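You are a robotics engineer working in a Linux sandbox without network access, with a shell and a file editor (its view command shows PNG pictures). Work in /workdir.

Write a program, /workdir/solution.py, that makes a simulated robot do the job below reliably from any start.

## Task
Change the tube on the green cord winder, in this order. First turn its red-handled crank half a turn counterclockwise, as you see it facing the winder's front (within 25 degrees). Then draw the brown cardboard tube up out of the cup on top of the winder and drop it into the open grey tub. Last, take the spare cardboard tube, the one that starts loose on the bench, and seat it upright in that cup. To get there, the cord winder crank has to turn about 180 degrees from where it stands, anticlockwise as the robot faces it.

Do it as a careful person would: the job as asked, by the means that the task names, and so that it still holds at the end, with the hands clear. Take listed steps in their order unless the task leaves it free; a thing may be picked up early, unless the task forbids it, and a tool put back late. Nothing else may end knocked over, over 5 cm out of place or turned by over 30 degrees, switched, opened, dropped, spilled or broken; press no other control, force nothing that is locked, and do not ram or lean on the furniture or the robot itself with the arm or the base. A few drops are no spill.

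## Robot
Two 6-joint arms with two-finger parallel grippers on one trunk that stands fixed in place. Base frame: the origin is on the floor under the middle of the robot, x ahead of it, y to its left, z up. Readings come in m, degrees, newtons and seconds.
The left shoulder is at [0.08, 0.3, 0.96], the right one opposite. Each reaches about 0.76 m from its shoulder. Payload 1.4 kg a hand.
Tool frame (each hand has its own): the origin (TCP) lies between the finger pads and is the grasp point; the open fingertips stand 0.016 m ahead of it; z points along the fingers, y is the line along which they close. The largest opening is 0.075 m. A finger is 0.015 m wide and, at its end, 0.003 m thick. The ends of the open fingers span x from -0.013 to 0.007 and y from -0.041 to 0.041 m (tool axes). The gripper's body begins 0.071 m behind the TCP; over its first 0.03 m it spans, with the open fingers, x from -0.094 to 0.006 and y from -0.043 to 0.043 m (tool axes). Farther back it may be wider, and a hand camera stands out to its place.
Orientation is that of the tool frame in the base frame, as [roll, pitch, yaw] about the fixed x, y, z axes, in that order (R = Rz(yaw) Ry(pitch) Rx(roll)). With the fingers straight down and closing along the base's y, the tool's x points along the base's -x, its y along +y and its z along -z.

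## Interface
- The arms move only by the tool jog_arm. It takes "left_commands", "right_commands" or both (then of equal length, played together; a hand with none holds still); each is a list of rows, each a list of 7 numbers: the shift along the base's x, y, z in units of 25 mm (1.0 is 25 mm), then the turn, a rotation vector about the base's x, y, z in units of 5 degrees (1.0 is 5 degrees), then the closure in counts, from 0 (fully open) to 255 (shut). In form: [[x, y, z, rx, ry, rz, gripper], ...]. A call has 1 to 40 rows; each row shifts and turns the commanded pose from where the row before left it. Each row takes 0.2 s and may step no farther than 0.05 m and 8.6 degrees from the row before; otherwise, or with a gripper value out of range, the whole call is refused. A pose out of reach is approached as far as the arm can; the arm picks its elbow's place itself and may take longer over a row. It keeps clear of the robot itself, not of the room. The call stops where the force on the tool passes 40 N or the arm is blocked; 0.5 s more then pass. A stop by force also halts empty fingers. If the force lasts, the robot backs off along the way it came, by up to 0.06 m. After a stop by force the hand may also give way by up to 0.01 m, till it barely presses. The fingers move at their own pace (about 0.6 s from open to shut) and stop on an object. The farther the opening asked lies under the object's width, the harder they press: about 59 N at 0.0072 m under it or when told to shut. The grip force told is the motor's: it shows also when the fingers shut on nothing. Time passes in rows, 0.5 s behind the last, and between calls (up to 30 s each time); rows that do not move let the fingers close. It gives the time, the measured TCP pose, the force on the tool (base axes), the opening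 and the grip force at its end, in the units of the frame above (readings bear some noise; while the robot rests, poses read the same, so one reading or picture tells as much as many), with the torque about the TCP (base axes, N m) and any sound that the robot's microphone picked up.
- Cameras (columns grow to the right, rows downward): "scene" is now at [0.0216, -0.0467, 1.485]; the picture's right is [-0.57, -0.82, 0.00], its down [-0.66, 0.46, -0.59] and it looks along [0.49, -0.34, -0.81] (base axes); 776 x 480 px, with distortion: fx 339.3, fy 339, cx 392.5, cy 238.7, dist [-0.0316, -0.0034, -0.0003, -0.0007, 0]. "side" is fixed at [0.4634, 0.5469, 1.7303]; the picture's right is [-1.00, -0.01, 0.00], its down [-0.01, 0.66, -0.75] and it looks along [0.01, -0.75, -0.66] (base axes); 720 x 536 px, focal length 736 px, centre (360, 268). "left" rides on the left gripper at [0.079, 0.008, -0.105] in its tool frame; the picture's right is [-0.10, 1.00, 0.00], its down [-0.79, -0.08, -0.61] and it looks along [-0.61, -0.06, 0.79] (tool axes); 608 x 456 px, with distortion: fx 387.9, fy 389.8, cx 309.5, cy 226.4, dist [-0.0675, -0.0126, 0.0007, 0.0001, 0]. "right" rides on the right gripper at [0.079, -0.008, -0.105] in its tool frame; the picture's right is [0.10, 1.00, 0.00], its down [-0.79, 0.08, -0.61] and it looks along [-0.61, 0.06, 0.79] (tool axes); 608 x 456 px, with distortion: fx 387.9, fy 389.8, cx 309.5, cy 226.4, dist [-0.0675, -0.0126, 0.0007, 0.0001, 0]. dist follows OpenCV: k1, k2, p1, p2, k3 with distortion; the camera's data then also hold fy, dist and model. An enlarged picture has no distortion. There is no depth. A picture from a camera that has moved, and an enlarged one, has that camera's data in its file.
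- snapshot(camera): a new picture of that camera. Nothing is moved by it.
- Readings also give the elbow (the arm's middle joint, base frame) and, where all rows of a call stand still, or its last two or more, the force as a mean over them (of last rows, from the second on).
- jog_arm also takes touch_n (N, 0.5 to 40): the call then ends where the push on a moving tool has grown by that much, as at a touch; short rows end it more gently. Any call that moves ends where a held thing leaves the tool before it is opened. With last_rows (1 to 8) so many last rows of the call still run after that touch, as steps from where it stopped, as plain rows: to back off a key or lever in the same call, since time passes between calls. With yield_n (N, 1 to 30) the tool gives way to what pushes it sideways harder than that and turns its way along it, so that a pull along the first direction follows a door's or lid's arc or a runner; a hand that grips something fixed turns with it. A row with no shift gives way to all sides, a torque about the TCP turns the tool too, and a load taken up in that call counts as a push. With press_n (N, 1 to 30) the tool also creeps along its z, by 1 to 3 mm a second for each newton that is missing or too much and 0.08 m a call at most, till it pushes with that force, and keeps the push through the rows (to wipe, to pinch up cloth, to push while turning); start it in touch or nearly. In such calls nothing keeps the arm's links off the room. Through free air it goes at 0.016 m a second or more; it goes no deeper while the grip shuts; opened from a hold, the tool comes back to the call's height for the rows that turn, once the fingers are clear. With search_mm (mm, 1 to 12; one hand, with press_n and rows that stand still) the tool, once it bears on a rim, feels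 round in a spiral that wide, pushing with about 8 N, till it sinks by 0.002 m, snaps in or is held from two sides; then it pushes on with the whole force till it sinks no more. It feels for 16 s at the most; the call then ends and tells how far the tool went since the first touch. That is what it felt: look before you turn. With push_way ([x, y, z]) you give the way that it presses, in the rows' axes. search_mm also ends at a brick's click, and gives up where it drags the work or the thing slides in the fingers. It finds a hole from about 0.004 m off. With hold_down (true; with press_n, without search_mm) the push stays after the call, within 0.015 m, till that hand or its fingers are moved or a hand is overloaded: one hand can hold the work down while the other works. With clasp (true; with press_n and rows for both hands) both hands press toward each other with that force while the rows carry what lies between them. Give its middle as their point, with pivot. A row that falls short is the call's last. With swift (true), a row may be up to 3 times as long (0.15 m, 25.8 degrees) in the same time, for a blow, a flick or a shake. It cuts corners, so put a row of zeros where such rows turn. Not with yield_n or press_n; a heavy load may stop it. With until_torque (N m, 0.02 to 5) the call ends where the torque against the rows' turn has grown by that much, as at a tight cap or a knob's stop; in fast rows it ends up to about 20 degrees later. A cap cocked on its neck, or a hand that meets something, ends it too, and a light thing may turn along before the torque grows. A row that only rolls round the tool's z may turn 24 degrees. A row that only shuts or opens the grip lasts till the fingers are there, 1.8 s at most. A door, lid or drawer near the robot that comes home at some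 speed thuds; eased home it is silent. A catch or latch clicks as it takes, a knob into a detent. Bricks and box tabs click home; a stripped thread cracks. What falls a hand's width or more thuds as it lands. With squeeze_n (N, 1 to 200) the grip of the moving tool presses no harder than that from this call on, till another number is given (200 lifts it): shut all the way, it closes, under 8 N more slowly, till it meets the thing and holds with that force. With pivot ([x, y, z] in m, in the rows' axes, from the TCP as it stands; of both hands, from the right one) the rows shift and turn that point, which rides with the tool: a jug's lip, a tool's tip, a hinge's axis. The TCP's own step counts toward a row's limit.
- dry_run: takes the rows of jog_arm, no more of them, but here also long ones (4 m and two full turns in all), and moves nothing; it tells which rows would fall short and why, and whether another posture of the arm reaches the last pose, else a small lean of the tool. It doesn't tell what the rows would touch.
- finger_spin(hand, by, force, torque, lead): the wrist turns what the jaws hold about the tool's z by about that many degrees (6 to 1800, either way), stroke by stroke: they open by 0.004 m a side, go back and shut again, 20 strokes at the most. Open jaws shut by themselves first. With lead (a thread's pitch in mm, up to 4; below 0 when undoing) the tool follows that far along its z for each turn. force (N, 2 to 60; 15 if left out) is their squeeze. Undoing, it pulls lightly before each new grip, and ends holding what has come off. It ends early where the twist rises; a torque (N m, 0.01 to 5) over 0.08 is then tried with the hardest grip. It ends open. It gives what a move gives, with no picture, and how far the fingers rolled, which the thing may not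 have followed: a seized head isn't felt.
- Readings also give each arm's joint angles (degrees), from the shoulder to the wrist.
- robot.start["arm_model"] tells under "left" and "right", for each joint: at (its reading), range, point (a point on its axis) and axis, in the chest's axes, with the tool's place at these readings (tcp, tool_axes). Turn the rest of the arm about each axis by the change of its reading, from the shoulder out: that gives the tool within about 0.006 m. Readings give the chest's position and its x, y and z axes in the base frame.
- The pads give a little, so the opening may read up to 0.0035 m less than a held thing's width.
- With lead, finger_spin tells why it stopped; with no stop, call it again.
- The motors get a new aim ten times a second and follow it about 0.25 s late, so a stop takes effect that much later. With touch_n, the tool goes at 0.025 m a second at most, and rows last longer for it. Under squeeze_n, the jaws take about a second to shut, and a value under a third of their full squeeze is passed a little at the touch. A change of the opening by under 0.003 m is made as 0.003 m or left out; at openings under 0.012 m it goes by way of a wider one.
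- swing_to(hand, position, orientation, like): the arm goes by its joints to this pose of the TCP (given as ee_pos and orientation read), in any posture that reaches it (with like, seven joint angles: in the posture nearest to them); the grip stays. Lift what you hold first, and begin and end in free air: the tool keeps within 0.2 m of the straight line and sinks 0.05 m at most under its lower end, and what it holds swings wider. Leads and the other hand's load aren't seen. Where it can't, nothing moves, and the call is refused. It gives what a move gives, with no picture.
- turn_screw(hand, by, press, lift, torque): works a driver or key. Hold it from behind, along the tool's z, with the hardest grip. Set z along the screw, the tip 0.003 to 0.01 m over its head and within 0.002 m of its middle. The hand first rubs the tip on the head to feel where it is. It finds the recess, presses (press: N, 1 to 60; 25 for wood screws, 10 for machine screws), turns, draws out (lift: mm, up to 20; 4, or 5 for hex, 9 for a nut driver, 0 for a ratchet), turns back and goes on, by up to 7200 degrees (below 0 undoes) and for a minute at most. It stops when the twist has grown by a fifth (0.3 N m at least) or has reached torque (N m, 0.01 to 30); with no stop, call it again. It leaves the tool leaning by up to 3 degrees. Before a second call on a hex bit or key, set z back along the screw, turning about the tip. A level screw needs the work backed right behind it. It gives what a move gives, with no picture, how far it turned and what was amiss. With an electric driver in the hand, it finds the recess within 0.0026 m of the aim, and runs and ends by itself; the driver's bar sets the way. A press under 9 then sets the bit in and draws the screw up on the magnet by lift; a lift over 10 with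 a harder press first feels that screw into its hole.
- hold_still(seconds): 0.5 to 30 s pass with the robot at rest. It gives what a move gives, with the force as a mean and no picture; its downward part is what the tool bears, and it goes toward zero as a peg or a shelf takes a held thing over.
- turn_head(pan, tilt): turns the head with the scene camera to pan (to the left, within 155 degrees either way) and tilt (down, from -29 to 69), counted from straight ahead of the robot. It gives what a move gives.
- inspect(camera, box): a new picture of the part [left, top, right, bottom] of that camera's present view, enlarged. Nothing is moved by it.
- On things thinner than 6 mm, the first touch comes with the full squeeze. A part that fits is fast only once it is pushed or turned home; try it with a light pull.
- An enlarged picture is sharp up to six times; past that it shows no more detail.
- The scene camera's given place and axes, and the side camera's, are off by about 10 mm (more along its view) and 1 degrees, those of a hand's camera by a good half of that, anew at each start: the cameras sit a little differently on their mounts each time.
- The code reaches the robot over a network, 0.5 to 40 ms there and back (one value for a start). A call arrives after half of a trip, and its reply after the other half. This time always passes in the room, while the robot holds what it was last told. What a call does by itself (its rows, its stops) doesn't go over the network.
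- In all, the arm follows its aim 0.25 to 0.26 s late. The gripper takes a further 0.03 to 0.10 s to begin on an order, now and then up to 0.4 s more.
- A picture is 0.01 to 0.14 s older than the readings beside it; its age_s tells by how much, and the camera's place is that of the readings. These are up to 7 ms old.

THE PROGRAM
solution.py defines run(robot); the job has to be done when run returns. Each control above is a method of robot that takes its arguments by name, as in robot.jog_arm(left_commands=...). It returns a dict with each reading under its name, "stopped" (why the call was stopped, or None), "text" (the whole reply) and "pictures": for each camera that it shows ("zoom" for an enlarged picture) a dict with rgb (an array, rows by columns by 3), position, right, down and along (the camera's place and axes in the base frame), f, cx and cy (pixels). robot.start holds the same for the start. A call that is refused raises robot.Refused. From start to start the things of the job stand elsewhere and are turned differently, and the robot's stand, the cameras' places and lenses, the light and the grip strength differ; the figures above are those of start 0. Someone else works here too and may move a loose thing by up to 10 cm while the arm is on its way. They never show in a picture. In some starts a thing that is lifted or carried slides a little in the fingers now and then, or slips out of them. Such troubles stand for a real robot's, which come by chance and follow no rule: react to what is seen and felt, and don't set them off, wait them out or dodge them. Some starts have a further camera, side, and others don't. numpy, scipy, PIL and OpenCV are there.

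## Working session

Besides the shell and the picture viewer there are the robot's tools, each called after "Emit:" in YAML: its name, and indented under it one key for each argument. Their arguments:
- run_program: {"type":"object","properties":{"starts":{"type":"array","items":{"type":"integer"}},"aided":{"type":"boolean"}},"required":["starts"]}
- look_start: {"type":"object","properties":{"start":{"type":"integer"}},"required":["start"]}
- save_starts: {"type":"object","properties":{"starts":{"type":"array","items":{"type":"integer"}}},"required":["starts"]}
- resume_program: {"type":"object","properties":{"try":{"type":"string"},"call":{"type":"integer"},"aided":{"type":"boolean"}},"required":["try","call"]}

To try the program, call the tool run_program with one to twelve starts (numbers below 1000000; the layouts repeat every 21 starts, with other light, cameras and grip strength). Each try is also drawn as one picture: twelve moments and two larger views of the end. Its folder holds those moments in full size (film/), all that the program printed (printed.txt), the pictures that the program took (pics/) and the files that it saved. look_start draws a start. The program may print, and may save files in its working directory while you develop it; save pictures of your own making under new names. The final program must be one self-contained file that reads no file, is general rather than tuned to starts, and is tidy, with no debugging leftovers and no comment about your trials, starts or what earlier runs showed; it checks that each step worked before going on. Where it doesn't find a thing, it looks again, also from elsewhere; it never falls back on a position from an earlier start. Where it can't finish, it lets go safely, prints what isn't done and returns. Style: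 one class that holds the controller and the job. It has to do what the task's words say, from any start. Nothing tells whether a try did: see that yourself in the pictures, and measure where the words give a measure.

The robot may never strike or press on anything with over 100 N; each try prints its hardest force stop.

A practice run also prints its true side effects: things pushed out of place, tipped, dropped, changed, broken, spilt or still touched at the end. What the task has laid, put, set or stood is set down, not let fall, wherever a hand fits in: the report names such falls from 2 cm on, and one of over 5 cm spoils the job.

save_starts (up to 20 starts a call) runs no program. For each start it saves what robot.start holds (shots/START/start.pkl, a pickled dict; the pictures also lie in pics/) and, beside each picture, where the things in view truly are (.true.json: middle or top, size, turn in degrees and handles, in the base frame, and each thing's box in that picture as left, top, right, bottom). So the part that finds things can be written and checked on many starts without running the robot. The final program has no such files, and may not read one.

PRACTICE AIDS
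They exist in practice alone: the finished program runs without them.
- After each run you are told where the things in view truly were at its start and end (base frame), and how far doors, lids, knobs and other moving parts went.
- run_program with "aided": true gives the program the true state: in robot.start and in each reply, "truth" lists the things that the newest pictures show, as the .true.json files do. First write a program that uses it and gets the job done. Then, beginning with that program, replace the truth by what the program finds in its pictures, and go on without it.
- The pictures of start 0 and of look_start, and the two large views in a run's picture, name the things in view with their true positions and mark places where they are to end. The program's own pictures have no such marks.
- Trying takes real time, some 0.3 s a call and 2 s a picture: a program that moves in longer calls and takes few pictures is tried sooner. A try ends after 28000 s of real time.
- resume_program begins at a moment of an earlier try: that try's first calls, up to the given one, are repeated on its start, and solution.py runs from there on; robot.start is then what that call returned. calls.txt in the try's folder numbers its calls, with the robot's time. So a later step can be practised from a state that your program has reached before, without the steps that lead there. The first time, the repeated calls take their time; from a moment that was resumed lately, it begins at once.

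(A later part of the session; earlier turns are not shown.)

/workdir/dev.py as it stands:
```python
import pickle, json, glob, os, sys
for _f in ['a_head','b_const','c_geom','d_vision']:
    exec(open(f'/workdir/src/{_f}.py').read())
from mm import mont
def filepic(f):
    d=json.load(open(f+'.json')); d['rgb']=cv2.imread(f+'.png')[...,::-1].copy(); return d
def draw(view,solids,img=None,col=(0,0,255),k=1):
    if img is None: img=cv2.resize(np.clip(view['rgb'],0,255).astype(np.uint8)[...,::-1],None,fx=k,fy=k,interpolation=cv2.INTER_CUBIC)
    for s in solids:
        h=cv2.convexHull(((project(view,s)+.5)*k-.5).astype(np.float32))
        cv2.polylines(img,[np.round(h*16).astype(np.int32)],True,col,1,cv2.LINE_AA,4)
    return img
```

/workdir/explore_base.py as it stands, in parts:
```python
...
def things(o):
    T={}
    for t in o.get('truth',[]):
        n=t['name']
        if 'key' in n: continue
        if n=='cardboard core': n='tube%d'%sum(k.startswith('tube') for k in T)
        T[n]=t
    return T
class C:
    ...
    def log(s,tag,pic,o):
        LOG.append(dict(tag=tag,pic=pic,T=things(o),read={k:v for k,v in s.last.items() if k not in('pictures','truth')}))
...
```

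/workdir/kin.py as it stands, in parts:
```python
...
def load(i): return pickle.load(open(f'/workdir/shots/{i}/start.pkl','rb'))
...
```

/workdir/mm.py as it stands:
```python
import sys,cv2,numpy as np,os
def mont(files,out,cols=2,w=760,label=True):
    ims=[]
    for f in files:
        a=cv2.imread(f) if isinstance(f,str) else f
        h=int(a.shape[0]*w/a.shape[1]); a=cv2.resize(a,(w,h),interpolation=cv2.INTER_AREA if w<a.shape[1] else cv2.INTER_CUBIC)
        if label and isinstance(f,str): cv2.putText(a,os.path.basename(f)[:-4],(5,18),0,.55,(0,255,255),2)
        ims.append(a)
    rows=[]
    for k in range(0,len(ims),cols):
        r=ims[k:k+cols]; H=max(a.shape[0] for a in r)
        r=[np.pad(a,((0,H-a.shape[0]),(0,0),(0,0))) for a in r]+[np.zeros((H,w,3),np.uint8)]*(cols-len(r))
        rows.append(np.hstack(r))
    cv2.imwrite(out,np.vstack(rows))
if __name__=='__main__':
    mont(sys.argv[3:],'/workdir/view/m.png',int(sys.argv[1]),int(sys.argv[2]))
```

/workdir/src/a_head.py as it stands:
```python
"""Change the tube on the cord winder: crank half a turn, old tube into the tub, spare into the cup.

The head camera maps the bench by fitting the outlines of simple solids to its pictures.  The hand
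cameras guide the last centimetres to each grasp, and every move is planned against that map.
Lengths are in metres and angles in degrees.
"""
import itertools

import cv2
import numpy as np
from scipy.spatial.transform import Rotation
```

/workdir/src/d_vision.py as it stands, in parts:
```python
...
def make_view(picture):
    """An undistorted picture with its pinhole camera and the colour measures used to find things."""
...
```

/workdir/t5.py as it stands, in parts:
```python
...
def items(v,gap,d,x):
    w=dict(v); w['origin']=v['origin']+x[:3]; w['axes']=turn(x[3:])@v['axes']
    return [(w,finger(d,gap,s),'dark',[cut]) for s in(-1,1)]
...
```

View /workdir/view/m.png

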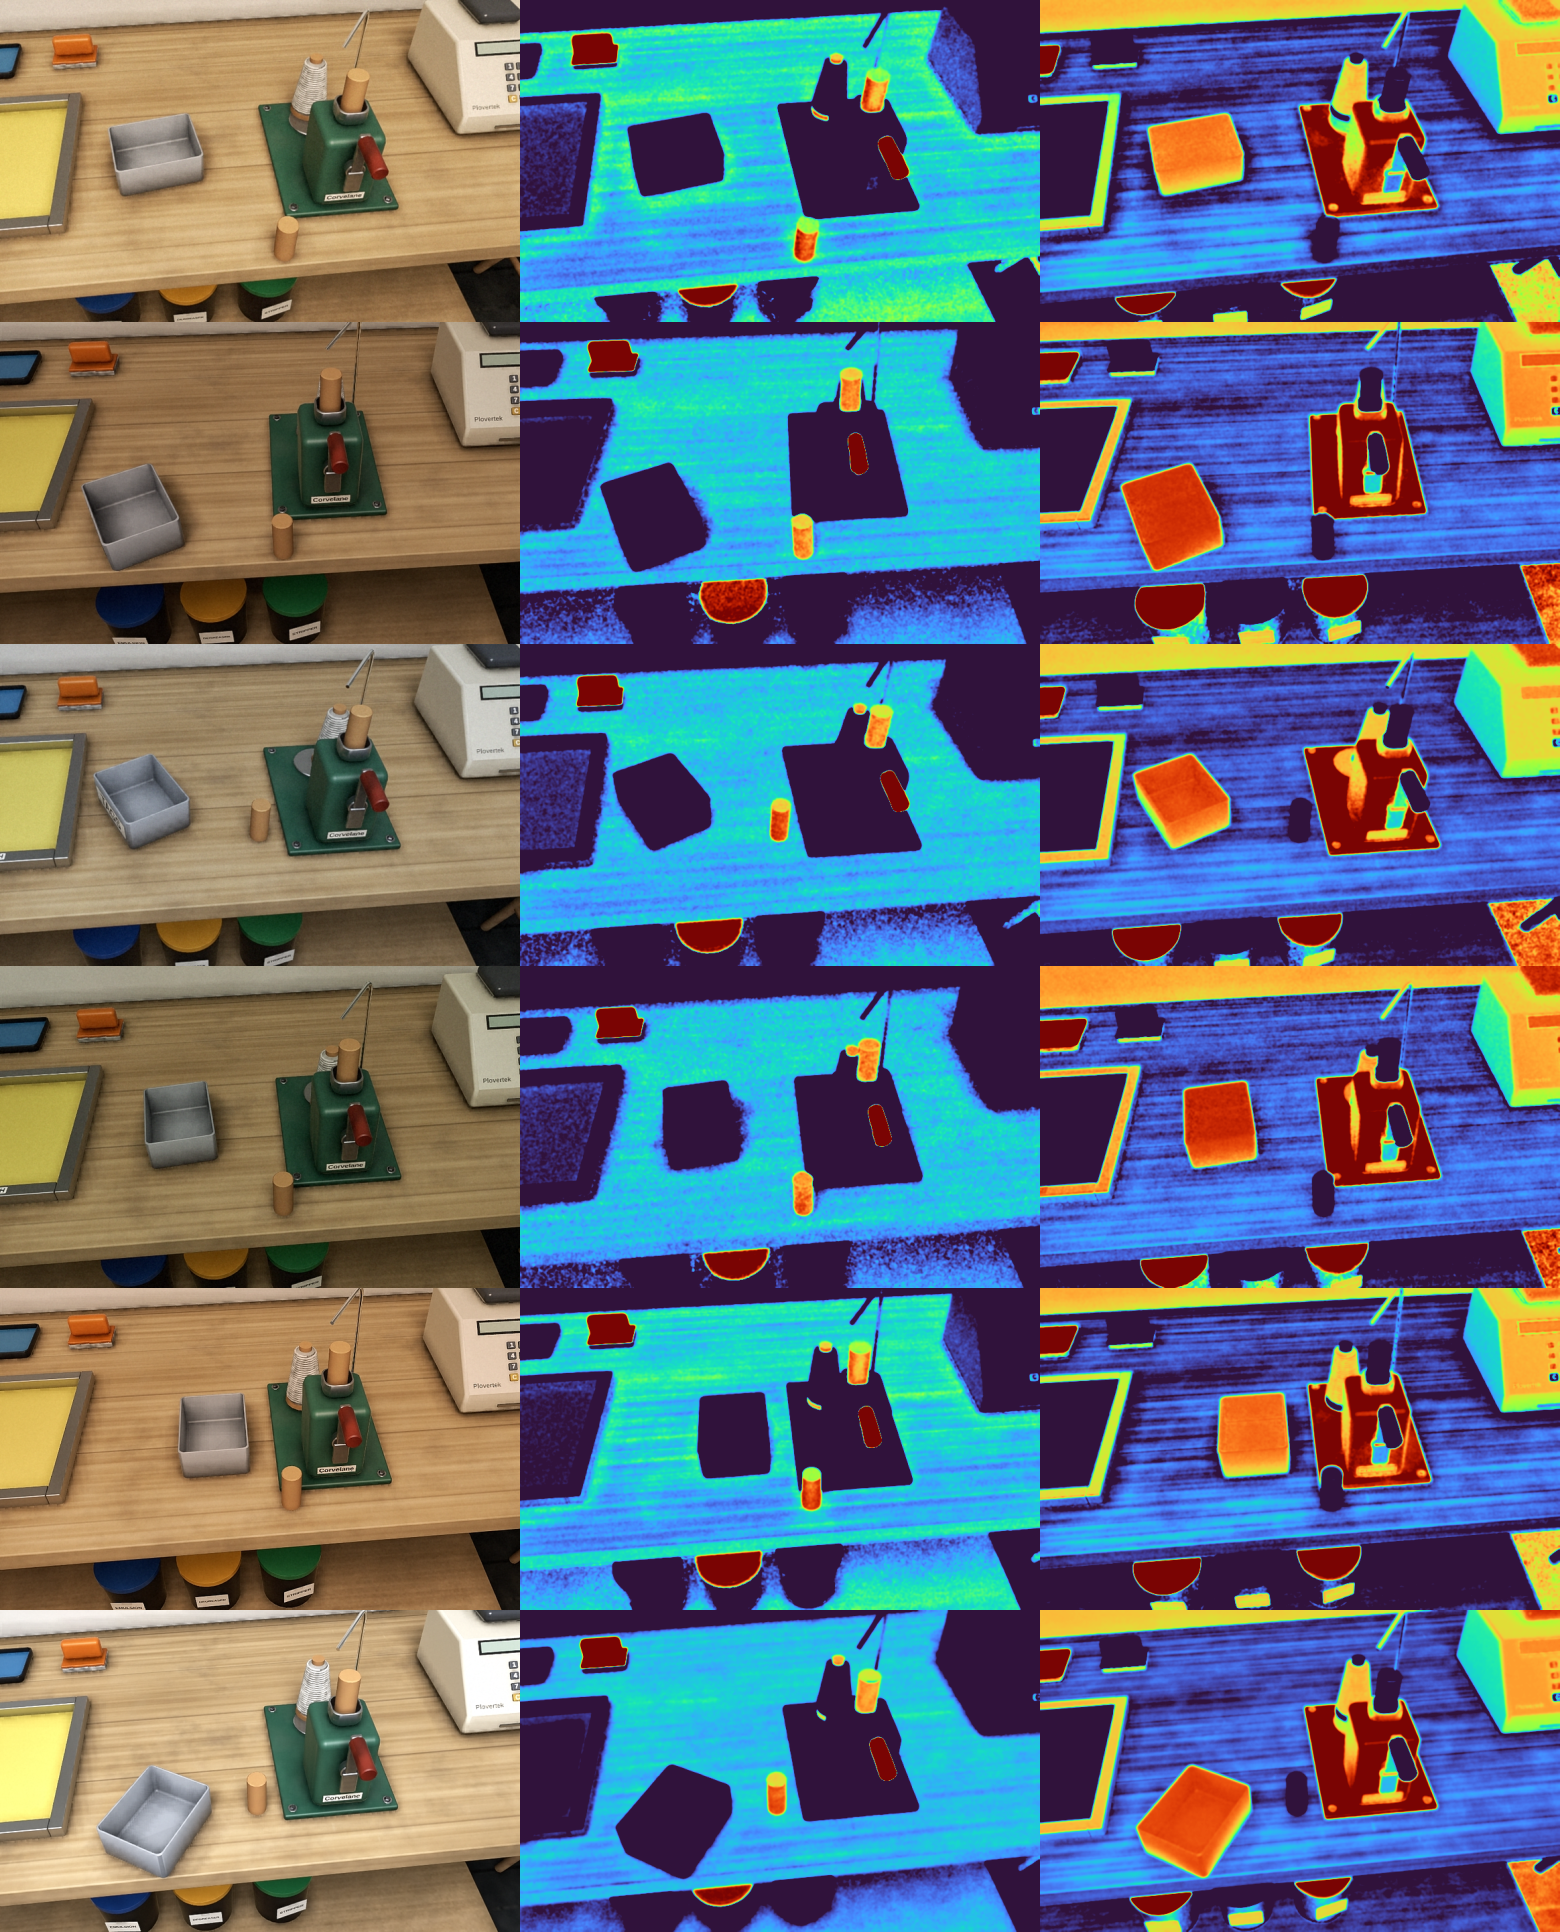

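```bash
cd /workdir; grep -E "^r (go|grip)|settle" runs/004_start0/printed.txt | cut -c1-150 | head -60; python3 - <<'E'
from dev import *
for r in [1,2,3,10,34,39]:
    L={e['tag']:e for e in pickle.load(open(f'runs/006_start{r}/log.pkl','rb'))}
    out=[]
    for tag in ('survey_zoom','old_far','handle_far'):
        v=make_view(L[tag]['pic']); T=L['survey_zoom']['T']
        w,y=v['warm'],v['yellow']
        m=(w>np.median(w)+.12)&(v['rgb'][...,0]>45)
        m=cv2.erode(m.astype(np.uint8),np.ones((5,5)))
        n,lab,st,ce=cv2.connectedComponentsWithStats(m)
        out.append(tag+' '+' '.join('(%d,%d:%.2f %.2f)'%(*ce[k],np.median(w[lab==k]),np.median(y[lab==k])) for k in range(1,n) if st[k,4]>300))
    print(r,*out,sep='\n  ')
E
```

```text
r go [ 0.33 -0.36  1.08] err [-0.6  1.1 -4.6] [ 0.3  0.7 -0. ] None F [-0.7, 2.9, -4.4] gap 0.0751 0.1 t 2.8 []
r go [ 0.36 -0.25  1.08] err [-1.1 -0.4 -1.9] [ 0.  -0.2  0.2] None F [-4.4, -1.4, -4.9] gap 0.0751 0.1 t 5.8 []
r go [ 0.405 -0.25   1.027] err [ 1.4  0.4 -0.4] [ 0.4  0.3 -0.1] None F [4.1, 1.7, 4.2] gap 0.0751 0.1 t 7.4 []
r go [ 0.485 -0.25   1.027] err [-4.2  0.5 -3.4] [ 0.1  0.7 -0.1] None F [-5.1, -0.1, -1.7] gap 0.0751 0.1 t 9.4 []
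r grip [ 0.485 -0.25   1.027] err [-2.5  0.1 -2.9] [-0.1  0.6 -0.1] None F [-2.3, -1.1, 0.5] gap 0.022 17.5 t 14.2 []
r go [ 0.485 -0.219  1.019] err [ -2.6 -12.4   2.4] [-2.7  0.2 -0.8] None F [-1.8, -4.6, 1.1] gap 0.0217 16.0 t 15.8 []
r go [ 0.485 -0.196  0.996] err [-1.9 -8.6  5.2] [-2.7  0.1 -0.3] None F [0.2, -2.6, 4.5] gap 0.0215 17.1 t 17.6 []
r go [ 0.485 -0.188  0.965] err [-1.3 -3.7  7.7] [-1.7 -0.5  0.2] None F [-1.9, -2.5, 4.1] gap 0.0215 18.2 t 19.1 []
r go [ 0.485 -0.196  0.934] err [-0.3  5.9 10.9] [-0.4 -1.3  0.8] None F [-4.1, 2.5, 6.2] gap 0.0217 19.5 t 20.7 []
r go [ 0.485 -0.219  0.911] err [ 0.7 24.6 13.8] [ 2.5 -1.9  3.4] None F [-4.0, 6.6, 3.8] gap 0.0223 22.0 t 22.3 []
r go [ 0.485 -0.25   0.903] err [ 1.  51.1  9.8] [ 6.4 -1.4  7.7] None F [2.3, 14.2, 0.6] gap 0.0241 18.0 t 24.4 []
r grip [ 0.485 -0.25   0.903] err [-2.2 18.5 -1.7] [2.5 0.6 3.3] None F [1.3, 3.2, -0.1] gap 0.0513 1.0 t 25.8 []
r go [ 0.405 -0.25   0.91 ] err [4.1 0.8 1.9] [ 0.1 -0.6  0.2] None F [3.2, -0.9, 0.2] gap 0.051 0.0 t 27.8 []
r go [ 0.52  -0.257  1.07 ] err [-4.7  1.2 -3. ] [ 0.2  0.5 -0.3] None F [-4.1, 1.0, -0.2] gap 0.0751 0.1 t 31.0 []
r go [ 0.59 -0.25  1.07] err [-1.5  1.6  2.6] [ 0.3 -0.7 -0.4] None F [-7.6, -0.1, -4.3] gap 0.0751 0.0 t 32.7 []
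r grip [ 0.59 -0.25  1.07] err [-1.1  0.8  2.1] [ 0.2 -0.2  0.1] None F [-1.1, 0.4, -0.1] gap 0.0293 11.1 t 36.9 []
r go [ 0.59  -0.25   1.103] err [-1.3  0.4  1.2] [ 0.2 -0.2  0.1] None F [-6.2, 0.2, -4.0] gap 0.0293 11.4 t 38.6 []
r go [ 0.57  -0.25   1.115] err [3.9 0.7 0. ] [ 0.2 -0.2  0.3] None F [4.4, 0.7, 1.9] gap 0.0293 11.5 t 39.8 []
r go [ 0.655 -0.072  1.11 ] err [ -4.8 -10.   -6.2] [-0.4  1.  -1. ] None F [-0.6, 0.1, -0.5] gap 0.0293 10.5 t 42.0 []
r go [ 0.655 -0.072  1.   ] err [-6.7 -9.2  0.1] [-0.2  0.4 -1. ] None F [-0.9, 0.3, 0.3] gap 0.0293 10.9 t 43.6 []
r grip [ 0.655 -0.072  1.   ] err [ -8.9 -10.6  -5.4] [-0.4  1.1 -1. ] None F [-0.4, -0.1, 0.8] gap 0.0751 0.1 t 45.6 []
r go [ 0.484 -0.112  1.055] err [-3.1 -7.  -1.5] [-0.2  0.5 -0.3] None F [6.1, 2.1, 2.5] gap 0.0751 0.1 t 48.5 []
r go [ 0.484 -0.112  0.925] err [-3.9 -7.5  5.1] [ 0.2 -0.3 -0.4] None F [-0.1, 0.2, 4.0] gap 0.0751 0.1 t 50.3 []
r go [ 0.548 -0.084  0.915] err [-5.4 -7.3  2.9] [ 0.3 -0.5 -0.3] None F [-5.0, -1.2, 0.2] gap 0.0751 0.1 t 52.1 []
r grip [ 0.548 -0.084  0.915] err [-4.2 -7.7  3.8] [ 0.2 -0.4 -0.6] None F [-1.7, -0.7, 0.9] gap 0.0284 8.2 t 56.5 []
r go [ 0.548 -0.084  1.115] err [-4.2 -8.6 -2.9] [ 0.   0.1 -0.6] None F [-4.7, -2.3, -5.7] gap 0.0284 8.4 t 58.7 []
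r go [ 0.59 -0.25  1.11] err [-8.1 -7.3 -1.8] [-0.   0.4 -0.6] None F [-0.8, 1.0, 0.3] gap 0.0284 8.9 t 60.7 []
r go [ 0.59  -0.25   1.085] err [-5.2 -7.2  0.4] [-0.   0.3 -0.6] None F [4.6, 1.0, 3.6] gap 0.0284 8.7 t 62.5 []
r go [ 0.59 -0.25  1.07] err [-1.7 -6.8  4. ] [ 0.1 -0.6 -0.6] None F [4.2, 0.8, 4.2] gap 0.0284 8.3 t 63.7 []
r grip [ 0.59 -0.25  1.07] err [-3.6 -6.9 -1.2] [ 0.   0.1 -0.5] None F [2.9, 1.1, 1.5] gap 0.0748 0.2 t 65.1 []
r go [ 0.471 -0.261  1.07 ] err [-1.2 -5.6  1.7] [ 0.1 -0.5 -0.6] None F [2.1, 0.4, -0.7] gap 0.0748 0.0 t 67.9 []
r go [ 0.33 -0.36  1.08] err [-4.2 -6.4 -3.7] [ 0.1  0.4 -0.6] None F [0.0, 1.7, -4.0] gap 0.0748 0.0 t 69.8 []
1
  survey_zoom (109,72:0.68 1.07) (518,144:0.36 0.51) (556,235:0.91 0.35) (424,367:0.35 0.49) (280,439:0.43 1.14)
  old_far (571,25:0.51 0.97) (314,68:0.35 0.55)
  handle_far (522,15:0.19 0.37) (556,96:0.54 0.97) (299,191:0.76 0.31)
2
  survey_zoom (136,50:0.78 1.09) (503,196:0.95 0.35) (421,329:0.39 0.50) (317,413:0.49 1.27)
  old_far (518,9:0.23 0.34) (226,18:0.35 0.46) (473,58:0.63 0.85) (312,112:0.40 0.56)
  handle_far (155,33:0.22 0.35) (511,28:0.35 0.46) (565,107:0.21 0.35) (537,138:0.69 0.95) (300,243:0.55 0.33)
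3
  survey_zoom (117,69:0.65 1.00) (523,130:0.28 0.38) (558,220:0.83 0.21) (386,271:0.29 0.39) (283,433:0.37 1.10)
  old_far (546,42:0.52 0.70) (311,104:0.31 0.42)
  handle_far (132,28:0.14 0.25) (479,38:0.25 0.37) (557,44:0.16 0.25) (533,120:0.60 0.89) (297,233:0.69 0.15)
10
  survey_zoom (146,84:0.71 1.10) (511,153:0.31 0.51) (536,238:0.88 0.36) (422,349:0.33 0.52) (322,443:0.41 1.27)
  old_far (492,19:0.20 0.38) (308,67:0.36 0.56)
  handle_far (182,23:0.18 0.37) (453,41:0.18 0.37) (528,106:0.69 1.07) (293,200:0.37 0.45)
34
  survey_zoom (133,60:0.74 1.12) (500,122:0.40 0.52) (521,207:0.95 0.38) (434,309:0.40 0.53) (311,417:0.50 1.27)
  old_far (418,3:0.63 0.27) (575,10:0.18 0.34) (481,51:0.53 0.91) (314,92:0.34 0.52)
  handle_far (455,28:0.26 0.47) (559,9:0.19 0.35) (518,128:0.55 0.97) (294,217:0.30 0.35)
39
  survey_zoom (123,63:0.66 1.01) (508,130:0.29 0.39) (540,222:0.84 0.22) (382,283:0.30 0.40) (302,425:0.36 1.06)
  old_far (524,29:0.57 0.82) (327,88:0.33 0.46)
  handle_far (133,26:0.17 0.29) (509,35:0.28 0.41) (592,9:0.18 0.30) (547,110:0.62 0.92) (311,225:0.42 0.24)
```

```bash
cd /workdir; cp -r src src_old; cp dev.py dev_old.py
cat > src/b_geom.py <<'E'

# ---------------------------------------------------------------------------------------- geometry

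UP = np.array([0.0, 0.0, 1.0])


def turn(vector):
    """Rotation matrix of a rotation vector."""
    return Rotation.from_rotvec(vector, degrees=True).as_matrix()


def turn_between(first, second):
    """Rotation vector that takes the first orientation to the second."""
    return Rotation.from_matrix(second @ first.T).as_rotvec(degrees=True)


def unit(vector):
    return np.asarray(vector, float) / norm(vector)


def swing(first, second):
    """Smallest rotation that takes one direction to another."""
    normal = np.cross(first, second)
    size = norm(normal)
    return turn(normal / max(size, 1e-9) * np.degrees(np.arctan2(size, first @ second)))


def level(heading):
    """Horizontal unit vector."""
    return turn(UP * heading)[:, 0]


def bearing(vector):
    return np.degrees(np.arctan2(vector[1], vector[0]))


def tool_axes(heading, dip):
    """Fingers pointing along a heading and dipped below the horizontal, the camera under them."""
    return turn(UP * heading) @ turn([0, 90 + dip, 0])


def between(first, second, step, step_angle):
    """Evenly spaced poses that lead from one pose to another, the last included."""
    shift, spin = second[0] - first[0], turn_between(first[1], second[1])
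    count = int(np.ceil(max(norm(shift) / step, norm(spin) / step_angle, 1)))
    return [(first[0] + shift * share, turn(spin * share) @ first[1])
            for share in np.arange(1, count + 1) / count]


def placed(points, position, axes):
    return points @ axes.T + position


def block(low, high, counts=(2, 2, 2)):
    """A grid of points that fills a box."""
    return np.array(list(itertools.product(*map(np.linspace, low, high, counts))))


def prism(half_x, half_y, corner, levels, step=10):
    """Vertices of an upright solid with rounded corners; levels are pairs of height and inset."""
    angles = np.radians(np.arange(step / 2, 360, step))
    out = np.column_stack([np.cos(angles), np.sin(angles)])
    core = np.sign(out) * [half_x - corner, half_y - corner]
    return np.vstack([np.column_stack([core + out * (corner - inset), np.full(len(out), z)])
                      for z, inset in levels])


def rod(radius, length):
    """Vertices of a chamfered cylinder along z, about its middle."""
    end, edge = length / 2, 0.001
    return prism(radius, radius, radius, [(-end, edge), (edge - end, 0), (end - edge, 0), (end, edge)])

E
cat > src/d_vision.py <<'E'

# ------------------------------------------------------------------------------------------ vision

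def make_view(picture):
    """An undistorted picture with its pinhole camera and the colour measures used to find things."""
    lens = np.array([[picture["f"], 0, picture["cx"]],
                     [0, picture.get("fy", picture["f"]), picture["cy"]], [0, 0, 1]])
    rgb = np.asarray(picture["rgb"], np.float32)
    if "dist" in picture:
        rgb = cv2.undistort(rgb, lens, np.asarray(picture["dist"], float))
    axes = Rotation.from_matrix(np.column_stack([picture[key] for key in ("right", "down", "along")]))
    red, green, blue = cv2.split(np.log(cv2.GaussianBlur(rgb, (0, 0), 0.9) + 10))
    warm, yellow = red - green, green - blue
    woody = (warm > 0.04) & (yellow > warm + 0.05) & (yellow < 0.6) & (red > 4)
    wood_warm, wood_yellow, wood_red = (np.median(plane[woody]) if woody.any() else 0.0
                                        for plane in (warm, yellow, red))
    card = np.clip(warm - wood_warm + 0.12 * (red - wood_red), -0.06, 0.3)
    card[(yellow > 0.75) | (warm > yellow + 0.05)] = -0.06
    grey = np.clip(wood_warm + wood_yellow - warm - yellow, 0, 0.5)
    grey[warm < -0.2] = 0
    return {"origin": np.array(picture["position"], float), "axes": axes.as_matrix(), "lens": lens,
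            "rgb": rgb, "hidden": np.zeros(warm.shape, np.uint8), "card": card, "grey": grey,
            "red": np.clip(warm - yellow, 0, 0.5), "green": np.clip(-warm - 0.1, 0, 0.4)}


def project(view, points):
    seen = (np.atleast_2d(points) - view["origin"]) @ view["axes"] @ view["lens"].T
    return seen[:, :2] / np.maximum(seen[:, 2:], 0.005)


def sight_line(view, pixel):
    return unit(view["axes"] @ np.linalg.solve(view["lens"], [pixel[0], pixel[1], 1.0]))


def at_height(view, pixel, z):
    """The point at a given height that a pixel shows."""
    line = sight_line(view, pixel)
    return view["origin"] + line * (z - view["origin"][2]) / line[2]


def silhouette(view, *solids):
    """Mask of the pixels that convex solids cover."""
    mask = np.zeros(view["hidden"].shape, np.uint8)
    for solid in solids:
        hull = cv2.convexHull(np.clip(project(view, solid), -5000, 5000).astype(np.float32))
        cv2.fillConvexPoly(mask, np.round(hull * 8).astype(np.int32), 1, shift=3)
    return mask


def grown(mask, pixels):
    size = 2 * int(round(pixels)) + 1
    return cv2.dilate(mask, cv2.getStructuringElement(cv2.MORPH_ELLIPSE, (size, size)))


def match_shape(view, wanted, solids, centre, allowed):
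    """Slide the silhouette of solids over a picture to where it holds the most of a measure.

    Gives the contrast with its surroundings there, and the allowed pixel that the centre went to.
    """
    anchor = project(view, centre)[0]
    outlines = [np.clip(project(view, solid) - anchor, -250, 250) / 2 for solid in solids]
    half = int(np.abs(np.vstack(outlines)).max() * 1.4) + 3
    shape = np.zeros((2 * half + 1,) * 2, np.uint8)
    for outline in outlines:
        cv2.fillConvexPoly(shape, cv2.convexHull(np.round((outline + half) * 8).astype(np.int32)), 1, shift=3)
    ring = grown(shape, max(1.5, 0.15 * np.sqrt(shape.sum()))) - shape
    seen = 1 - view["hidden"]
    planes = np.dstack([wanted * seen, seen]).astype(np.float32)[::2, ::2]
    inner, outer = (cv2.filter2D(planes, -1, kernel / np.float32(kernel.sum()), borderType=cv2.BORDER_CONSTANT)
                    for kernel in (shape, ring))
    score = inner[..., 0] / np.maximum(inner[..., 1], 0.5) - outer[..., 0] / np.maximum(outer[..., 1], 0.3)
    _, best, _, pixel = cv2.minMaxLoc(score * allowed[::2, ::2])
    return best, 2.0 * np.array(pixel)


def trace_edges(view, solid, colour, reach, hidden):
    """Follow a convex solid's outline and find, across it, where its colour measure falls off.

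    Gives the outline's points, their normals and edges in the picture, and how many were in view.
    """
    pixels = project(view, solid)
    first = cv2.convexHull(pixels.astype(np.float32), returnPoints=False)[:, 0]
    second = np.roll(first, -1)
    sides = pixels[second] - pixels[first]
    lengths = norm(sides, axis=1) + 1e-9
    ends = np.cumsum(lengths)
    along = (np.arange(OUTLINE_POINTS) + 0.5) / OUTLINE_POINTS * ends[-1]
    side = np.searchsorted(ends, along)
    share = ((ends[side] - along) / lengths[side])[:, None]
    points = share * solid[first[side]] + (1 - share) * solid[second[side]]
    spots = project(view, points)
    normals = sides[side][:, ::-1] * [1, -1] / lengths[side, None]
    normals *= np.sign(np.sum(normals * (spots - spots.mean(axis=0))))

    offsets = np.arange(-reach - 4, reach + 5)
    grid = (spots[:, None] + offsets[:, None] * normals[:, None]).astype(np.float32)
    covered = cv2.remap(hidden, grid, None, cv2.INTER_NEAREST, borderValue=1)
    in_view = covered[:, reach + 1:reach + 8].max(axis=1) == 0
    measure = cv2.remap(view[colour], grid, None, cv2.INTER_LINEAR, borderMode=cv2.BORDER_REPLICATE)
    rgb = cv2.remap(view["rgb"], grid, None, cv2.INTER_LINEAR, borderMode=cv2.BORDER_REPLICATE)
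    fall = (measure[:, 1:-7] + measure[:, 2:-6] + measure[:, 3:-5]
            - measure[:, 5:-3] - measure[:, 6:-2] - measure[:, 7:-1]) / 3
    fall[covered[:, 4:-4] > 0] = 0
    nearness = np.exp(-0.5 * (offsets[4:-4] / reach) ** 2)
    best = np.argmax(np.sqrt(np.maximum(fall, 0)) * nearness, axis=1)
    rows = np.arange(len(best))
    found = in_view & (fall[rows, best] > 0.03)

    # The edge lies where the colours of its two sides are mixed half and half.
    window = rgb[rows[:, None], best[:, None] + np.arange(9)]
    contrast = window[:, :2].mean(axis=1) - window[:, -2:].mean(axis=1)
    slope = np.maximum(np.einsum("nkc,nc->nk", window[:, :-1] - window[:, 1:], contrast), 0) ** 2 + 1e-9
    shift = offsets[best + 4] + slope @ np.arange(-3.5, 4) / slope.sum(axis=1)
    return points[found], normals[found], (spots + shift[:, None] * normals)[found], in_view.sum()


def fit_pose(view, parts, pivot, spread, start=(0, 0, 0), reaches=(14, 9, 6, 4, 3, 3)):
    """Shift and turn solids about a pivot until their outlines lie on a picture's edges.

    A part is its vertices, its colour measure and the solids in front of it.  The spread tells how
    far each of the three shifts and three turns may be off.  Gives the shift, the rotation vector
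    and the share of the visible outline that found its edge.
    """
    spread = np.array(spread, float) + 1e-6
    numbers = np.r_[start, 0.0, 0.0, 0.0]

    def moved(points, by):
        return placed(points - pivot, pivot + by[:3], turn(by[3:]))

    for reach in reaches:
        traces = [trace_edges(view, moved(solid, numbers), colour, reach,
                              view["hidden"] | silhouette(view, *(moved(other, numbers) for other in front)))
                  for solid, colour, front in parts]
        points, normals, edges = (np.vstack([trace[k] for trace in traces]) for k in range(3))
        points = (points - pivot - numbers[:3]) @ turn(numbers[3:]) + pivot
        misses = [np.sum((project(view, moved(points, numbers + step)) - edges) * normals, axis=1)
                  for step in [np.zeros(6), *np.diag(spread * 0.01)]]
        miss, slopes = misses[0], (np.column_stack(misses[1:]) - misses[0][:, None]) / 0.01
        known, change = numbers / spread, np.zeros(6)
        for scale in (reach, reach / 2, reach / 4, reach / 4):
            trust = 0.3 / (1 + ((miss + slopes @ change) / scale) ** 2) ** 2
            change = -np.linalg.solve(slopes.T * trust @ slopes + np.eye(6), slopes.T * trust @ miss + known)
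        numbers += change * spread
    visible = max(sum(trace[3] for trace in traces), OUTLINE_POINTS / 4)
    return numbers[:3], numbers[3:], np.sum(np.abs(miss + slopes @ change) < 1.5) / visible

E
cat > src/c_model.py <<'E'

# ------------------------------------------------------------------------------------ the workplace
# The map's origin is on the bench under the winder's cup; its x runs from the winder's front to its
# back.  A tube is its centre and its axis.

TUBE_RADIUS, TUBE_LENGTH = 0.0149, 0.07
TUBE = rod(TUBE_RADIUS, TUBE_LENGTH)
TUB_HALF, TUB_HEIGHT = np.array([0.07, 0.055]), 0.06
TUB = prism(*TUB_HALF, 0.008, [(0, 0), (TUB_HEIGHT, 0)], 30)

SEAT, RIM = 0.156, 0.176
SEATED = (UP * (SEAT + TUBE_LENGTH / 2), UP)
HUB, CRANK_RADIUS = np.array([-0.098, 0, 0.105]), 0.062
PLATE = prism(0.135, 0.09, 0.003, [(0, 0.001), (0.002, 0), (0.01, 0), (0.012, 0.002)], 30) + [0.076, 0, 0]
BODY = prism(0.05, 0.045, 0.012, [(0.02, 0), (0.138, 0), (0.144, 0.0016), (0.1484, 0.006), (0.15, 0.011)])
CUP = prism(0.0235, 0.0235, 0.018, [(0.15, 0), (RIM + 0.002, 0)], 30)
CUP_WALL = CUP[CUP[:, 0] < 0]
CONE = block([0.07, -0.08, 0.012], [0.2, 0.08, 0.135])
HANDLE = rod(0.011, 0.06)[:, ::-1] + [0, 0, CRANK_RADIUS]
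CRANK_ARM = block([0.028, -0.013, -0.047], [0.04, 0.013, CRANK_RADIUS + 0.012])
OUTLINE_POINTS = 150


def tube_solid(tube):
    return placed(TUBE, tube[0], swing(UP, tube[1]))


def crank_axes(angle):
    """The crank's orientation, at an angle counterclockwise from straight up as seen from the front."""
    return turn([-angle, 0, 0])


def winder_parts(crank):
    """The winder's plate, body and handle, as parts to fit."""
    handle, arm = (placed(solid, HUB, crank_axes(crank)) for solid in (HANDLE, CRANK_ARM))
    return [(PLATE, "green", [BODY, CUP, CONE, handle, arm]), (BODY, "green", [PLATE, CUP, handle, arm]),
            (handle, "red", [])]

E
sed -i 's/^import numpy as np$/import numpy as np\nfrom numpy.linalg import norm/' src/a_head.py; rm src/b_const.py src/c_geom.py
cat > dev.py <<'E'
import pickle, json, glob, os, sys
for _f in ['a_head','b_geom','c_model','d_vision']:
    exec(open(f'/workdir/src/{_f}.py').read())
from mm import mont
np.set_printoptions(suppress=True,linewidth=170)
def draw(view,solids,img=None,col=(0,0,255),k=1):
    if img is None: img=cv2.resize(np.clip(view['rgb'],0,255).astype(np.uint8)[...,::-1],None,fx=k,fy=k,interpolation=cv2.INTER_CUBIC)
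    for s in solids:
        h=cv2.convexHull(np.clip((project(view,s)+.5)*k-.5,-9000,9000).astype(np.float32))
        cv2.polylines(img,[np.round(h*16).astype(np.int32)],True,col,1,cv2.LINE_AA,4)
    return img
RUNS=[1,2,3,5,8,9,10,11,13,17,34,39]
def log6(r): return {e['tag']:e for e in pickle.load(open(f'/workdir/runs/006_start{r}/log.pkl','rb'))}
E
cat > t7.py <<'E'
from dev import *
import time
def find_winder(view):
    everywhere=np.ones_like(view['hidden']); wanted=np.clip(view['green']/0.25,0,1)
    centre=np.array([.04,0,.06]); best=(0,)
    H,W=everywhere.shape
    _,px=match_shape(view,wanted,[np.vstack([PLATE,BODY])-centre+view['origin']+0.85*view['axes'][:,2]],view['origin']+0.85*view['axes'][:,2],everywhere)
    for dist in np.arange(.6,1.15,.04):
        for yaw in (-30,-15,0,15,30):
            F=turn(UP*yaw); c=view['origin']+dist*sight_line(view,px)
            s,p=match_shape(view,wanted,[placed(x-centre,c,F) for x in (PLATE,BODY)],c,everywhere)
            if s>best[0]: best=(s,view['origin']+dist*sight_line(view,p)-F@centre,F,yaw)
    return best
def tomap(v,origin,F): v['origin']=F.T@(v['origin']-origin); v['axes']=F.T@v['axes']; return v
def find_crank(view):
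    sc=[np.sum(view['red']*silhouette(view,placed(HANDLE,HUB,crank_axes(a)))) for a in range(-90,270,10)]
    return -90+10*int(np.argmax(sc))
def unfit(v,pivot,shift,spin):
    R=turn(spin); v['origin']=pivot+R.T@(v['origin']-pivot-shift); v['axes']=R.T@v['axes']
def search(view,wanted,colour,shapes,region,spread):
    best=(0,)
    for solid,z,ax in shapes:
        allowed=silhouette(view,region+[0,0,z]); c=region.mean(0)+[0,0,z]
        for _ in range(2):
            s,p=match_shape(view,wanted,[solid+c],c,allowed); c=at_height(view,p,z)
        if s>best[0]: best=(s,c,solid,ax)
    s,c,solid,ax=best
    sh,sp,q=fit_pose(view,[(solid+c,colour,[])],c,spread,reaches=(8,5,3,3))
    return s,q,c+sh,turn(sp)@ax,placed(solid,c+sh,turn(sp))
if __name__=='__main__':
  ims=[];REG={}
  for r in RUNS:
    L=log6(r); T=L['survey']['T']; O=np.array(T['cord winder cup seat']['top'])*[1,1,0]+[0,0,.86]
    t0=time.time(); v=make_view(L['survey']['pic']); s,o,F,yaw=find_winder(v); t1=time.time()
    z=tomap(make_view(L['winder_zoom']['pic']),o,F); ob,ab=L['winder_zoom']['pic']['position'],F@z['axes']
    piv=np.array([0,0,.08])
    sh,sp,q=fit_pose(z,winder_parts(0)[:2],piv,[.03]*3+[3,3,8],reaches=(25,18,12,8,5)); unfit(z,piv,sh,sp)
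    a=find_crank(z)
    sh,sp,q=fit_pose(z,winder_parts(a),piv,[.02]*3+[3,3,3],reaches=(8,5,3,3)); unfit(z,piv,sh,sp)
    Q=ab@z['axes'].T; F2=turn(UP*bearing(Q[:,0])); o2=np.array(ob)-F2@z['origin']
    _,sp2,qh=fit_pose(z,winder_parts(a)[2:],HUB,[0,0,0,10,0,0])
    print(r,'%.2f'%s,yaw,'init',((o-O)*1e3).round(),'fit q%.2f'%q,((o2-O)*1e3).round(),turn_between(np.eye(3),Q).round(1),'crank',a,(a-sp2[0]).round(1),'%.2f'%qh,'t%.1f %.1f'%(t1-t0,time.time()-t1))
    w=make_view(L['survey_zoom']['pic']); w['origin'],w['axes']=z['origin'],z['axes']; REG[r]=(z['origin'],z['axes'])
    t0=time.time()
    sh,sp,qo=fit_pose(z,[(tube_solid(SEATED),'card',[CUP_WALL,winder_parts(a)[2][0]])],SEATED[0],[.004,.004,.001,1,1,0])
    old=[np.array(t['centre']) for k,t in T.items() if k.startswith('tube') and t['centre'][2]>1][0]
    spare=[np.array(t['centre']) for k,t in T.items() if k.startswith('tube') and t['centre'][2]<1][0]
    w['hidden']=silhouette(w,BODY,CONE,tube_solid(SEATED),winder_parts(a)[2][0])
    region=block([-.15,-.3,0],[.3,.5,0])
    shapes=[(TUBE,.035,UP)]+[(tube_solid((np.zeros(3),level(h))),.015,level(h)) for h in range(0,180,20)]
    s1,q1,c1,ax1,so1=search(w,np.clip((w['card']-.03)/.06,0,1),'card',shapes,region,[.01,.01,0,0,0,15])
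    s2,q2,c2,ax2,so2=search(w,np.clip((w['grey']-.12)/.15,0,1),'grey',[(placed(TUB-UP*.03,0,turn(UP*h)),.03,level(h)) for h in range(0,180,20)],region,[.02,.02,0,0,0,15])
    print('    old q%.2f'%qo,((SEATED[0]+sh+O-old)*1e3).round(1),'spare %.2f %.2f'%(s1,q1),((c1+O-spare)*1e3).round(1),ax1.round(1),'tub %.2f %.2f'%(s2,q2),((c2+O-T['tag tub']['centre'])*1e3).round(1),round(bearing(ax2),1),T['tag tub'].get('yaw',T['tag tub'].get('turn')),'t%.1f'%(time.time()-t0))
    ims.append(draw(w,[PLATE,BODY,so1,so2,winder_parts(a)[2][0]]))
  pickle.dump(REG,open('reg.pkl','wb'))
  mont(ims[:6],'view/m.png',2,776)
E
python3 t7.py
```

```text
1 0.57 0 init [ 38. -12. -50.] fit q0.97 [-1.  2.  5.] [0.  0.5 0.8] crank 0 -0.0 0.99 t2.3 0.1
    old q0.75 [1.  0.  0.3] spare 0.68 0.72 [-2.4  1.9  0. ] [ 0. -0.  1.] tub 0.95 0.84 [ 1.4  1.2 -0. ] 98.9 99.0 t1.3
2 0.60 0 init [ 64.  12. -18.] fit q0.96 [7. 8. 6.] [ 0.6 -1.  -0.1] crank 0 -0.0 0.98 t2.4 0.1
    old q0.91 [ 0.8 -0.   0.2] spare 0.83 0.87 [-2.   0.6  0. ] [ 0. -0.  1.] tub 0.93 0.78 [ 0.4  1.3 -0. ] 23.1 -156.0 t1.3
3 0.68 0 init [ 52. -20. -39.] fit q0.97 [ 7. -9.  7.] [0.4 0.3 0.2] crank 0 -0.0 0.98 t2.3 0.1
    old q0.88 [ 1.  -0.1  0.3] spare 0.86 0.86 [-1.   1.5  0. ] [ 0. -0.  1.] tub 0.90 0.75 [ 1.   2.5 -0. ] 25.1 -154.0 t1.3
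5 0.56 0 init [ 28. -12. -20.] fit q0.99 [-6. -2.  8.] [-0.2 -0.3 -0.4] crank 0 -0.0 0.99 t2.0 0.1
    old q0.76 [ 0.9 -0.2  0.3] spare 0.77 0.89 [-0.8  1.3  0. ] [0. 0. 1.] tub 0.86 0.77 [ 1.7  1.9 -0. ] 170.2 170.0 t1.3
8 0.66 0 init [ 38.   1. -34.] fit q0.98 [-1.  8. -1.] [ 0.1 -0.3 -0. ] crank 0 -0.0 0.99 t2.1 0.1
    old q0.94 [1.3 0.1 0.1] spare 0.83 0.86 [-0.8  1.1  0. ] [0. 0. 1.] tub 0.92 0.93 [ 0.6  1.2 -0. ] 156.1 -23.0 t1.4
9 0.63 0 init [ 23.  -8. -33.] fit q0.99 [ -9. -14.   0.] [ 1.3 -0.2 -0.3] crank 0 -0.0 1.00 t2.3 0.1
    old q0.95 [ 1.  -0.3  0.3] spare 0.89 0.83 [ 1.3  0.7 -0. ] [-0.  0.  1.] tub 0.95 0.92 [ 2.  3. -0.] 118.4 119.0 t1.4
10 0.71 0 init [ 27. -12. -42.] fit q0.95 [ 1. -0. -7.] [-0.6  0.5 -0.1] crank 0 -0.0 0.95 t2.4 0.1
    old q0.79 [ 1.  -0.1  0.1] spare 0.88 0.92 [-1.   1.1  0. ] [0. 0. 1.] tub 0.89 0.85 [ 1.4  0.7 -0. ] 5.7 -174.0 t1.3
11 0.61 0 init [  5.   2. -29.] fit q0.96 [-2.  6. -2.] [0.2 0.8 0.1] crank 0 -0.0 1.00 t2.3 0.1
    old q0.94 [ 1.  -0.2  0.3] spare 0.89 0.89 [-1.2  0.4 -0. ] [0. 0. 1.] tub 0.89 0.95 [ 0.7  1.8 -0. ] 129.6 -50.0 t1.3
13 0.65 0 init [ 44. -13. -24.] fit q0.95 [ 12.  -4. -17.] [-0.4 -1.   0.4] crank 0 -0.0 0.99 t2.4 0.1
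    old q0.73 [ 1.  -0.1  0.1] spare 0.71 0.91 [-0.8  0.9  0. ] [ 0. -0.  1.] tub 0.96 0.86 [ 1.4 -0.1 -0. ] 0.0 -179.0 t0.9
17 0.59 0 init [ 24.   7. -37.] fit q0.98 [-9.  5. -3.] [ 1.  -0.2 -0.2] crank 0 -0.0 0.97 t1.9 0.1
    old q0.80 [ 0.8 -0.4  0.1] spare 0.82 0.81 [1.1 1.5 0. ] [ 0. -0.  1.] tub 0.84 0.81 [ 0.1  2.8 -0. ] 6.8 6.0 t1.3
34 0.48 0 init [ 49.  -1. -21.] fit q0.94 [17.  7.  4.] [-0.2 -0.2  0.2] crank 0 -0.0 0.97 t2.3 0.1
    old q0.82 [ 1.4 -0.2  0.2] spare 0.70 0.90 [-1.2  0.9  0. ] [ 0. -0.  1.] tub 0.96 0.85 [ 1.8 -0.5 -0. ] 0.3 -179.0 t1.2
39 0.66 0 init [ 34.  -3. -16.] fit q0.98 [ 2. 14.  3.] [-1.2 -0.3  0.6] crank 0 -0.0 0.97 t2.3 0.1
    old q0.93 [ 1.1 -0.3  0.3] spare 0.88 0.89 [-0.5  1.3  0. ] [ 0. -0.  1.] tub 0.89 0.95 [-0.2  1.8 -0. ] 148.5 148.0 t1.2
```

```bash
cd /workdir; cat > t8.py <<'E'
from dev import *
from t7 import unfit
def pose(e,h='right'): return np.array(e['read'][h+'_ee_pos']),Rotation.from_euler('xyz',e['read'][h+'_orientation'],degrees=True).as_matrix()
def finger(gap,side):
    pts=[]
    for z in np.linspace(0.016,-0.068,9):
        top=np.interp(-z,[-.016,.03,.05,.058],[-.005,-.044,-.075,-.097]); out=np.interp(-z,[-.016,.06],[.003,.03])
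        pts.append(block([top,gap/2,z],[.007,gap/2+out,z],(3,2,1)))
    return np.vstack(pts)*[1,side,1]
def tips(views,p,R,gap):
    light=np.max([v['rgb'].mean(2) for v in views],axis=0); v=views[-1]
    light=cv2.GaussianBlur(light,(0,0),.8)
    out=[];nom=[]
    for side in (-1,1):
        tip=placed(np.array([.006,side*(gap/2+.0013),.0155]),p,R); u=project(v,tip)[0].astype(int); nom.append(tip)
        win=light[u[1]-60:u[1]+80,u[0]-60:u[0]+60]
        lo,hi=np.percentile(win,[3,60])
        dark=cv2.morphologyEx((win<lo+.4*(hi-lo)).astype(np.uint8),cv2.MORPH_OPEN,np.ones((3,3)))
        n,lab,st,_=cv2.connectedComponentsWithStats(dark)
        ys,xs=np.nonzero(lab==1+np.argmax(st[1:,4])); top=ys<ys.min()+3
        out.append([xs[top].mean()+u[0]-60,ys.min()-.5+u[1]-60])
    return np.array(out),np.array(nom)
ims=[];OFF=[]
for r in RUNS:
    L=log6(r); T=L['survey']['T']; O=np.array(T['cord winder cup seat']['top'])*[1,1,0]+[0,0,.86]
    e=L['cal_right']; p,R=pose(e); v=make_view(e['pic'])
    px,nom=tips([make_view(L['old_far']['pic']),v],p,R,e['read']['right_finger_gap'])
    A=np.vstack([np.eye(3)-np.outer(l,l) for l in (sight_line(v,u) for u in px)]); b=np.concatenate([A[3*k:3*k+3]@(nom[k]-v['origin']) for k in range(2)])
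    d=np.linalg.lstsq(A,b,rcond=None)[0]; res=norm(A@d-b); off=R.T@d; OFF.append(off)
    line='%2d mount %s res %.1f'%(r,(off*1e3).round(1),res*1e3)
    old=[np.array(t['centre']) for k,t in T.items() if k.startswith('tube') and t['centre'][2]>1][0]-O
    spare=[np.array(t['centre']) for k,t in T.items() if k.startswith('tube') and t['centre'][2]<1][0]-O
    for tag in ('handle_far','old_far','spare_far'):
        if tag not in L: continue
        e=L[tag]; p,R=pose(e); p=p-O; v=make_view(e['pic']); v['origin']+=R@off-O
        v['hidden']=grown(silhouette(v,*(placed(finger(.075,s),p,R) for s in(-1,1))),3)
        if tag=='handle_far': parts=winder_parts(0); key=parts[2]; c=key[0].mean(0)
        else:
            c=old if tag=='old_far' else spare
            parts=[(tube_solid((c,UP)),'card',[CUP_WALL] if tag=='old_far' else [])]; key=parts[0]
        allowed=silhouette(v,block(c-.02,c+.02))
        s,u=match_shape(v,v[key[1]],[key[0]],c,allowed)
        start=v['origin']+sight_line(v,u)*norm(c-v['origin'])-c
        sh,sp,q=fit_pose(v,parts,p,[.01]*3+[3]*3,start)
        line+='\n    %-10s s%.2f q%.2f start %s shift %s spin %s'%(tag,s,q,(start*1e3).round(),(sh*1e3).round(1),sp.round(1))
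        if r in(2,3,10,39):
            im=draw(v,[placed(x[0]-p,p+sh,turn(sp)) for x in parts]); im=draw(v,[placed(finger(.075,s),p,R) for s in(-1,1)],im,(0,255,0)); ims.append(im[::-1,::-1].copy())
    print(line)
print(np.mean(OFF,0),np.std(OFF,0))
mont(ims,'view/m.png',4,450)
E
python3 t8.py
```

```text
 1 mount [-5.9  1.7  5.2] res 0.6
    handle_far s0.35 q0.77 start [ 1.  3. -8.] shift [ 9.2  1.5 -5.8] spin [1.7 0.6 1.2]
    old_far    s0.24 q1.00 start [-1.  1. -5.] shift [ 7.1  0.5 -5.1] spin [1.6 0.3 0.1]
    spare_far  s0.20 q1.00 start [-2.  2. -8.] shift [ 4.4  0.5 -7.1] spin [ 1.7  1.1 -0. ]
 2 mount [-4.2  0.5  8.7] res 0.2
    handle_far s0.36 q0.91 start [-3.  4. 18.] shift [ 1.8  4.7 14.8] spin [ 3.6 -2.  -0.7]
    old_far    s0.18 q0.95 start [ 2.  1. 17.] shift [ 0.2 -1.5 16. ] spin [ 2.2 -1.  -0.1]
 3 mount [-0.1 -1.1  9.2] res 0.0
    handle_far s0.34 q0.89 start [-1.  0.  5.] shift [7.7 1.7 5.4] spin [ 0.5 -0.6 -0.8]
    old_far    s0.15 q1.00 start [ 1. -0.  4.] shift [ 5.3 -0.6  3.5] spin [ 0.4 -0.9 -0. ]
    spare_far  s0.15 q0.98 start [1. 4. 4.] shift [3.9 1.1 4.2] spin [ 0.8 -0.7  0.3]
 5 mount [ 3.8  3.1 -0.2] res 0.3
    handle_far s0.34 q0.90 start [-2.  5. 12.] shift [4.  4.5 9.4] spin [ 1.9 -0.9  0.1]
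    old_far    s0.15 q0.99 start [ 1.  2. 19.] shift [1.3 0.9 8.8] spin [ 1.3 -1.1  0. ]
    spare_far  s0.17 q0.98 start [1. 9. 7.] shift [0.2 4.8 6.7] spin [ 2.6 -0.8  0.5]
 8 mount [-5.9  2.9  7.8] res 0.1
    handle_far s0.34 q0.86 start [  2.  -3. -20.] shift [ 11.7  -1.2 -17.5] spin [ 1.7 -1.1 -0.9]
    old_far    s0.24 q1.00 start [ -3.  -1. -13.] shift [  9.7  -1.3 -15.8] spin [ 3.3  2.  -0.5]
    spare_far  s0.17 q0.98 start [ -3.  -5. -11.] shift [  9.6  -6.  -12.5] spin [ 1.6  1.2 -0.7]
 9 mount [-4.5 -2.5 -0.7] res 0.1
    handle_far s0.35 q0.85 start [ 0. -3. -1.] shift [8.1 1.3 0.5] spin [ 1.2  0.1 -2.2]
    old_far    s0.21 q0.98 start [ 0. -2. -1.] shift [ 6.1 -1.2 -2.2] spin [ 1.2 -0.1 -0.3]
    spare_far  s-0.00 q0.00 start [  22. -183.  125.] shift [0. 0. 0.] spin [0. 0. 0.]
10 mount [-2.3  1.1 -0.1] res 0.5
    handle_far s0.34 q0.87 start [ 1. -3. -7.] shift [10.6 -0.1 -4.1] spin [ 1.2  1.4 -1.8]
    old_far    s0.22 q0.96 start [-1. -2. -6.] shift [ 7.1 -1.5 -6.5] spin [ 1.6  1.2 -0.2]
    spare_far  s0.17 q1.00 start [-1. -1. -3.] shift [ 5.4 -3.4 -4. ] spin [ 1.2  0.1 -0.4]
11 mount [-3.3  3.1  2.2] res 0.4
    handle_far s0.32 q0.84 start [  1.   2. -10.] shift [10.2  0.5 -4.9] spin [-0.8  2.1  1.2]
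    old_far    s0.23 q1.00 start [-1. -2. -7.] shift [ 6.2 -0.7 -7.5] spin [-0.7  0.1 -0. ]
13 mount [ 2.6  4.8 -3.2] res 0.2
    handle_far s0.33 q0.84 start [-0. -3.  2.] shift [7.9 2.1 3.3] spin [ 3.8  0.3 -3.7]
    old_far    s0.17 q0.99 start [0. 0. 1.] shift [ 4.2 -2.2  0.3] spin [ 3.6  0.7 -0.2]
17 mount [-2.   0.6 -3.5] res 0.5
    handle_far s0.35 q0.89 start [ 0. -0. -3.] shift [ 9.   0.5 -0.3] spin [-1.3  0.6 -0.4]
    old_far    s0.22 q0.97 start [ 0. -3. -1.] shift [ 7.6 -0.8 -0.7] spin [-0.9 -0.1 -0.2]
    spare_far  s0.00 q0.00 start [  15. -172.  115.] shift [0. 0. 0.] spin [0. 0. 0.]
34 mount [ 1.3 -1.1 -0.4] res 0.4
    handle_far s0.32 q0.92 start [-0. -3.  2.] shift [10.1  3.7  4.1] spin [ 4.3  0.6 -3.6]
    old_far    s0.18 q0.96 start [-0.  1.  1.] shift [ 4.9 -1.5  0.3] spin [ 3.8  1.3 -0.2]
39 mount [-3.1 -8.9  9.8] res 0.2
    handle_far s0.33 q0.88 start [ 0. -1. -1.] shift [9.1 0.2 1.6] spin [-0.3  0.5 -0.4]
    old_far    s0.18 q0.99 start [ 1. -3. -1.] shift [ 6.8 -0.9 -1.2] spin [-0.4  0.1 -0.1]
    spare_far  s0.16 q1.00 start [ 0. -1.  1.] shift [ 4.1 -1.2  1.4] spin [-0.2 -0.1 -0.1]
[-0.00197371  0.00035579  0.00289106] [0.00307062 0.00342806 0.00475541]
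```

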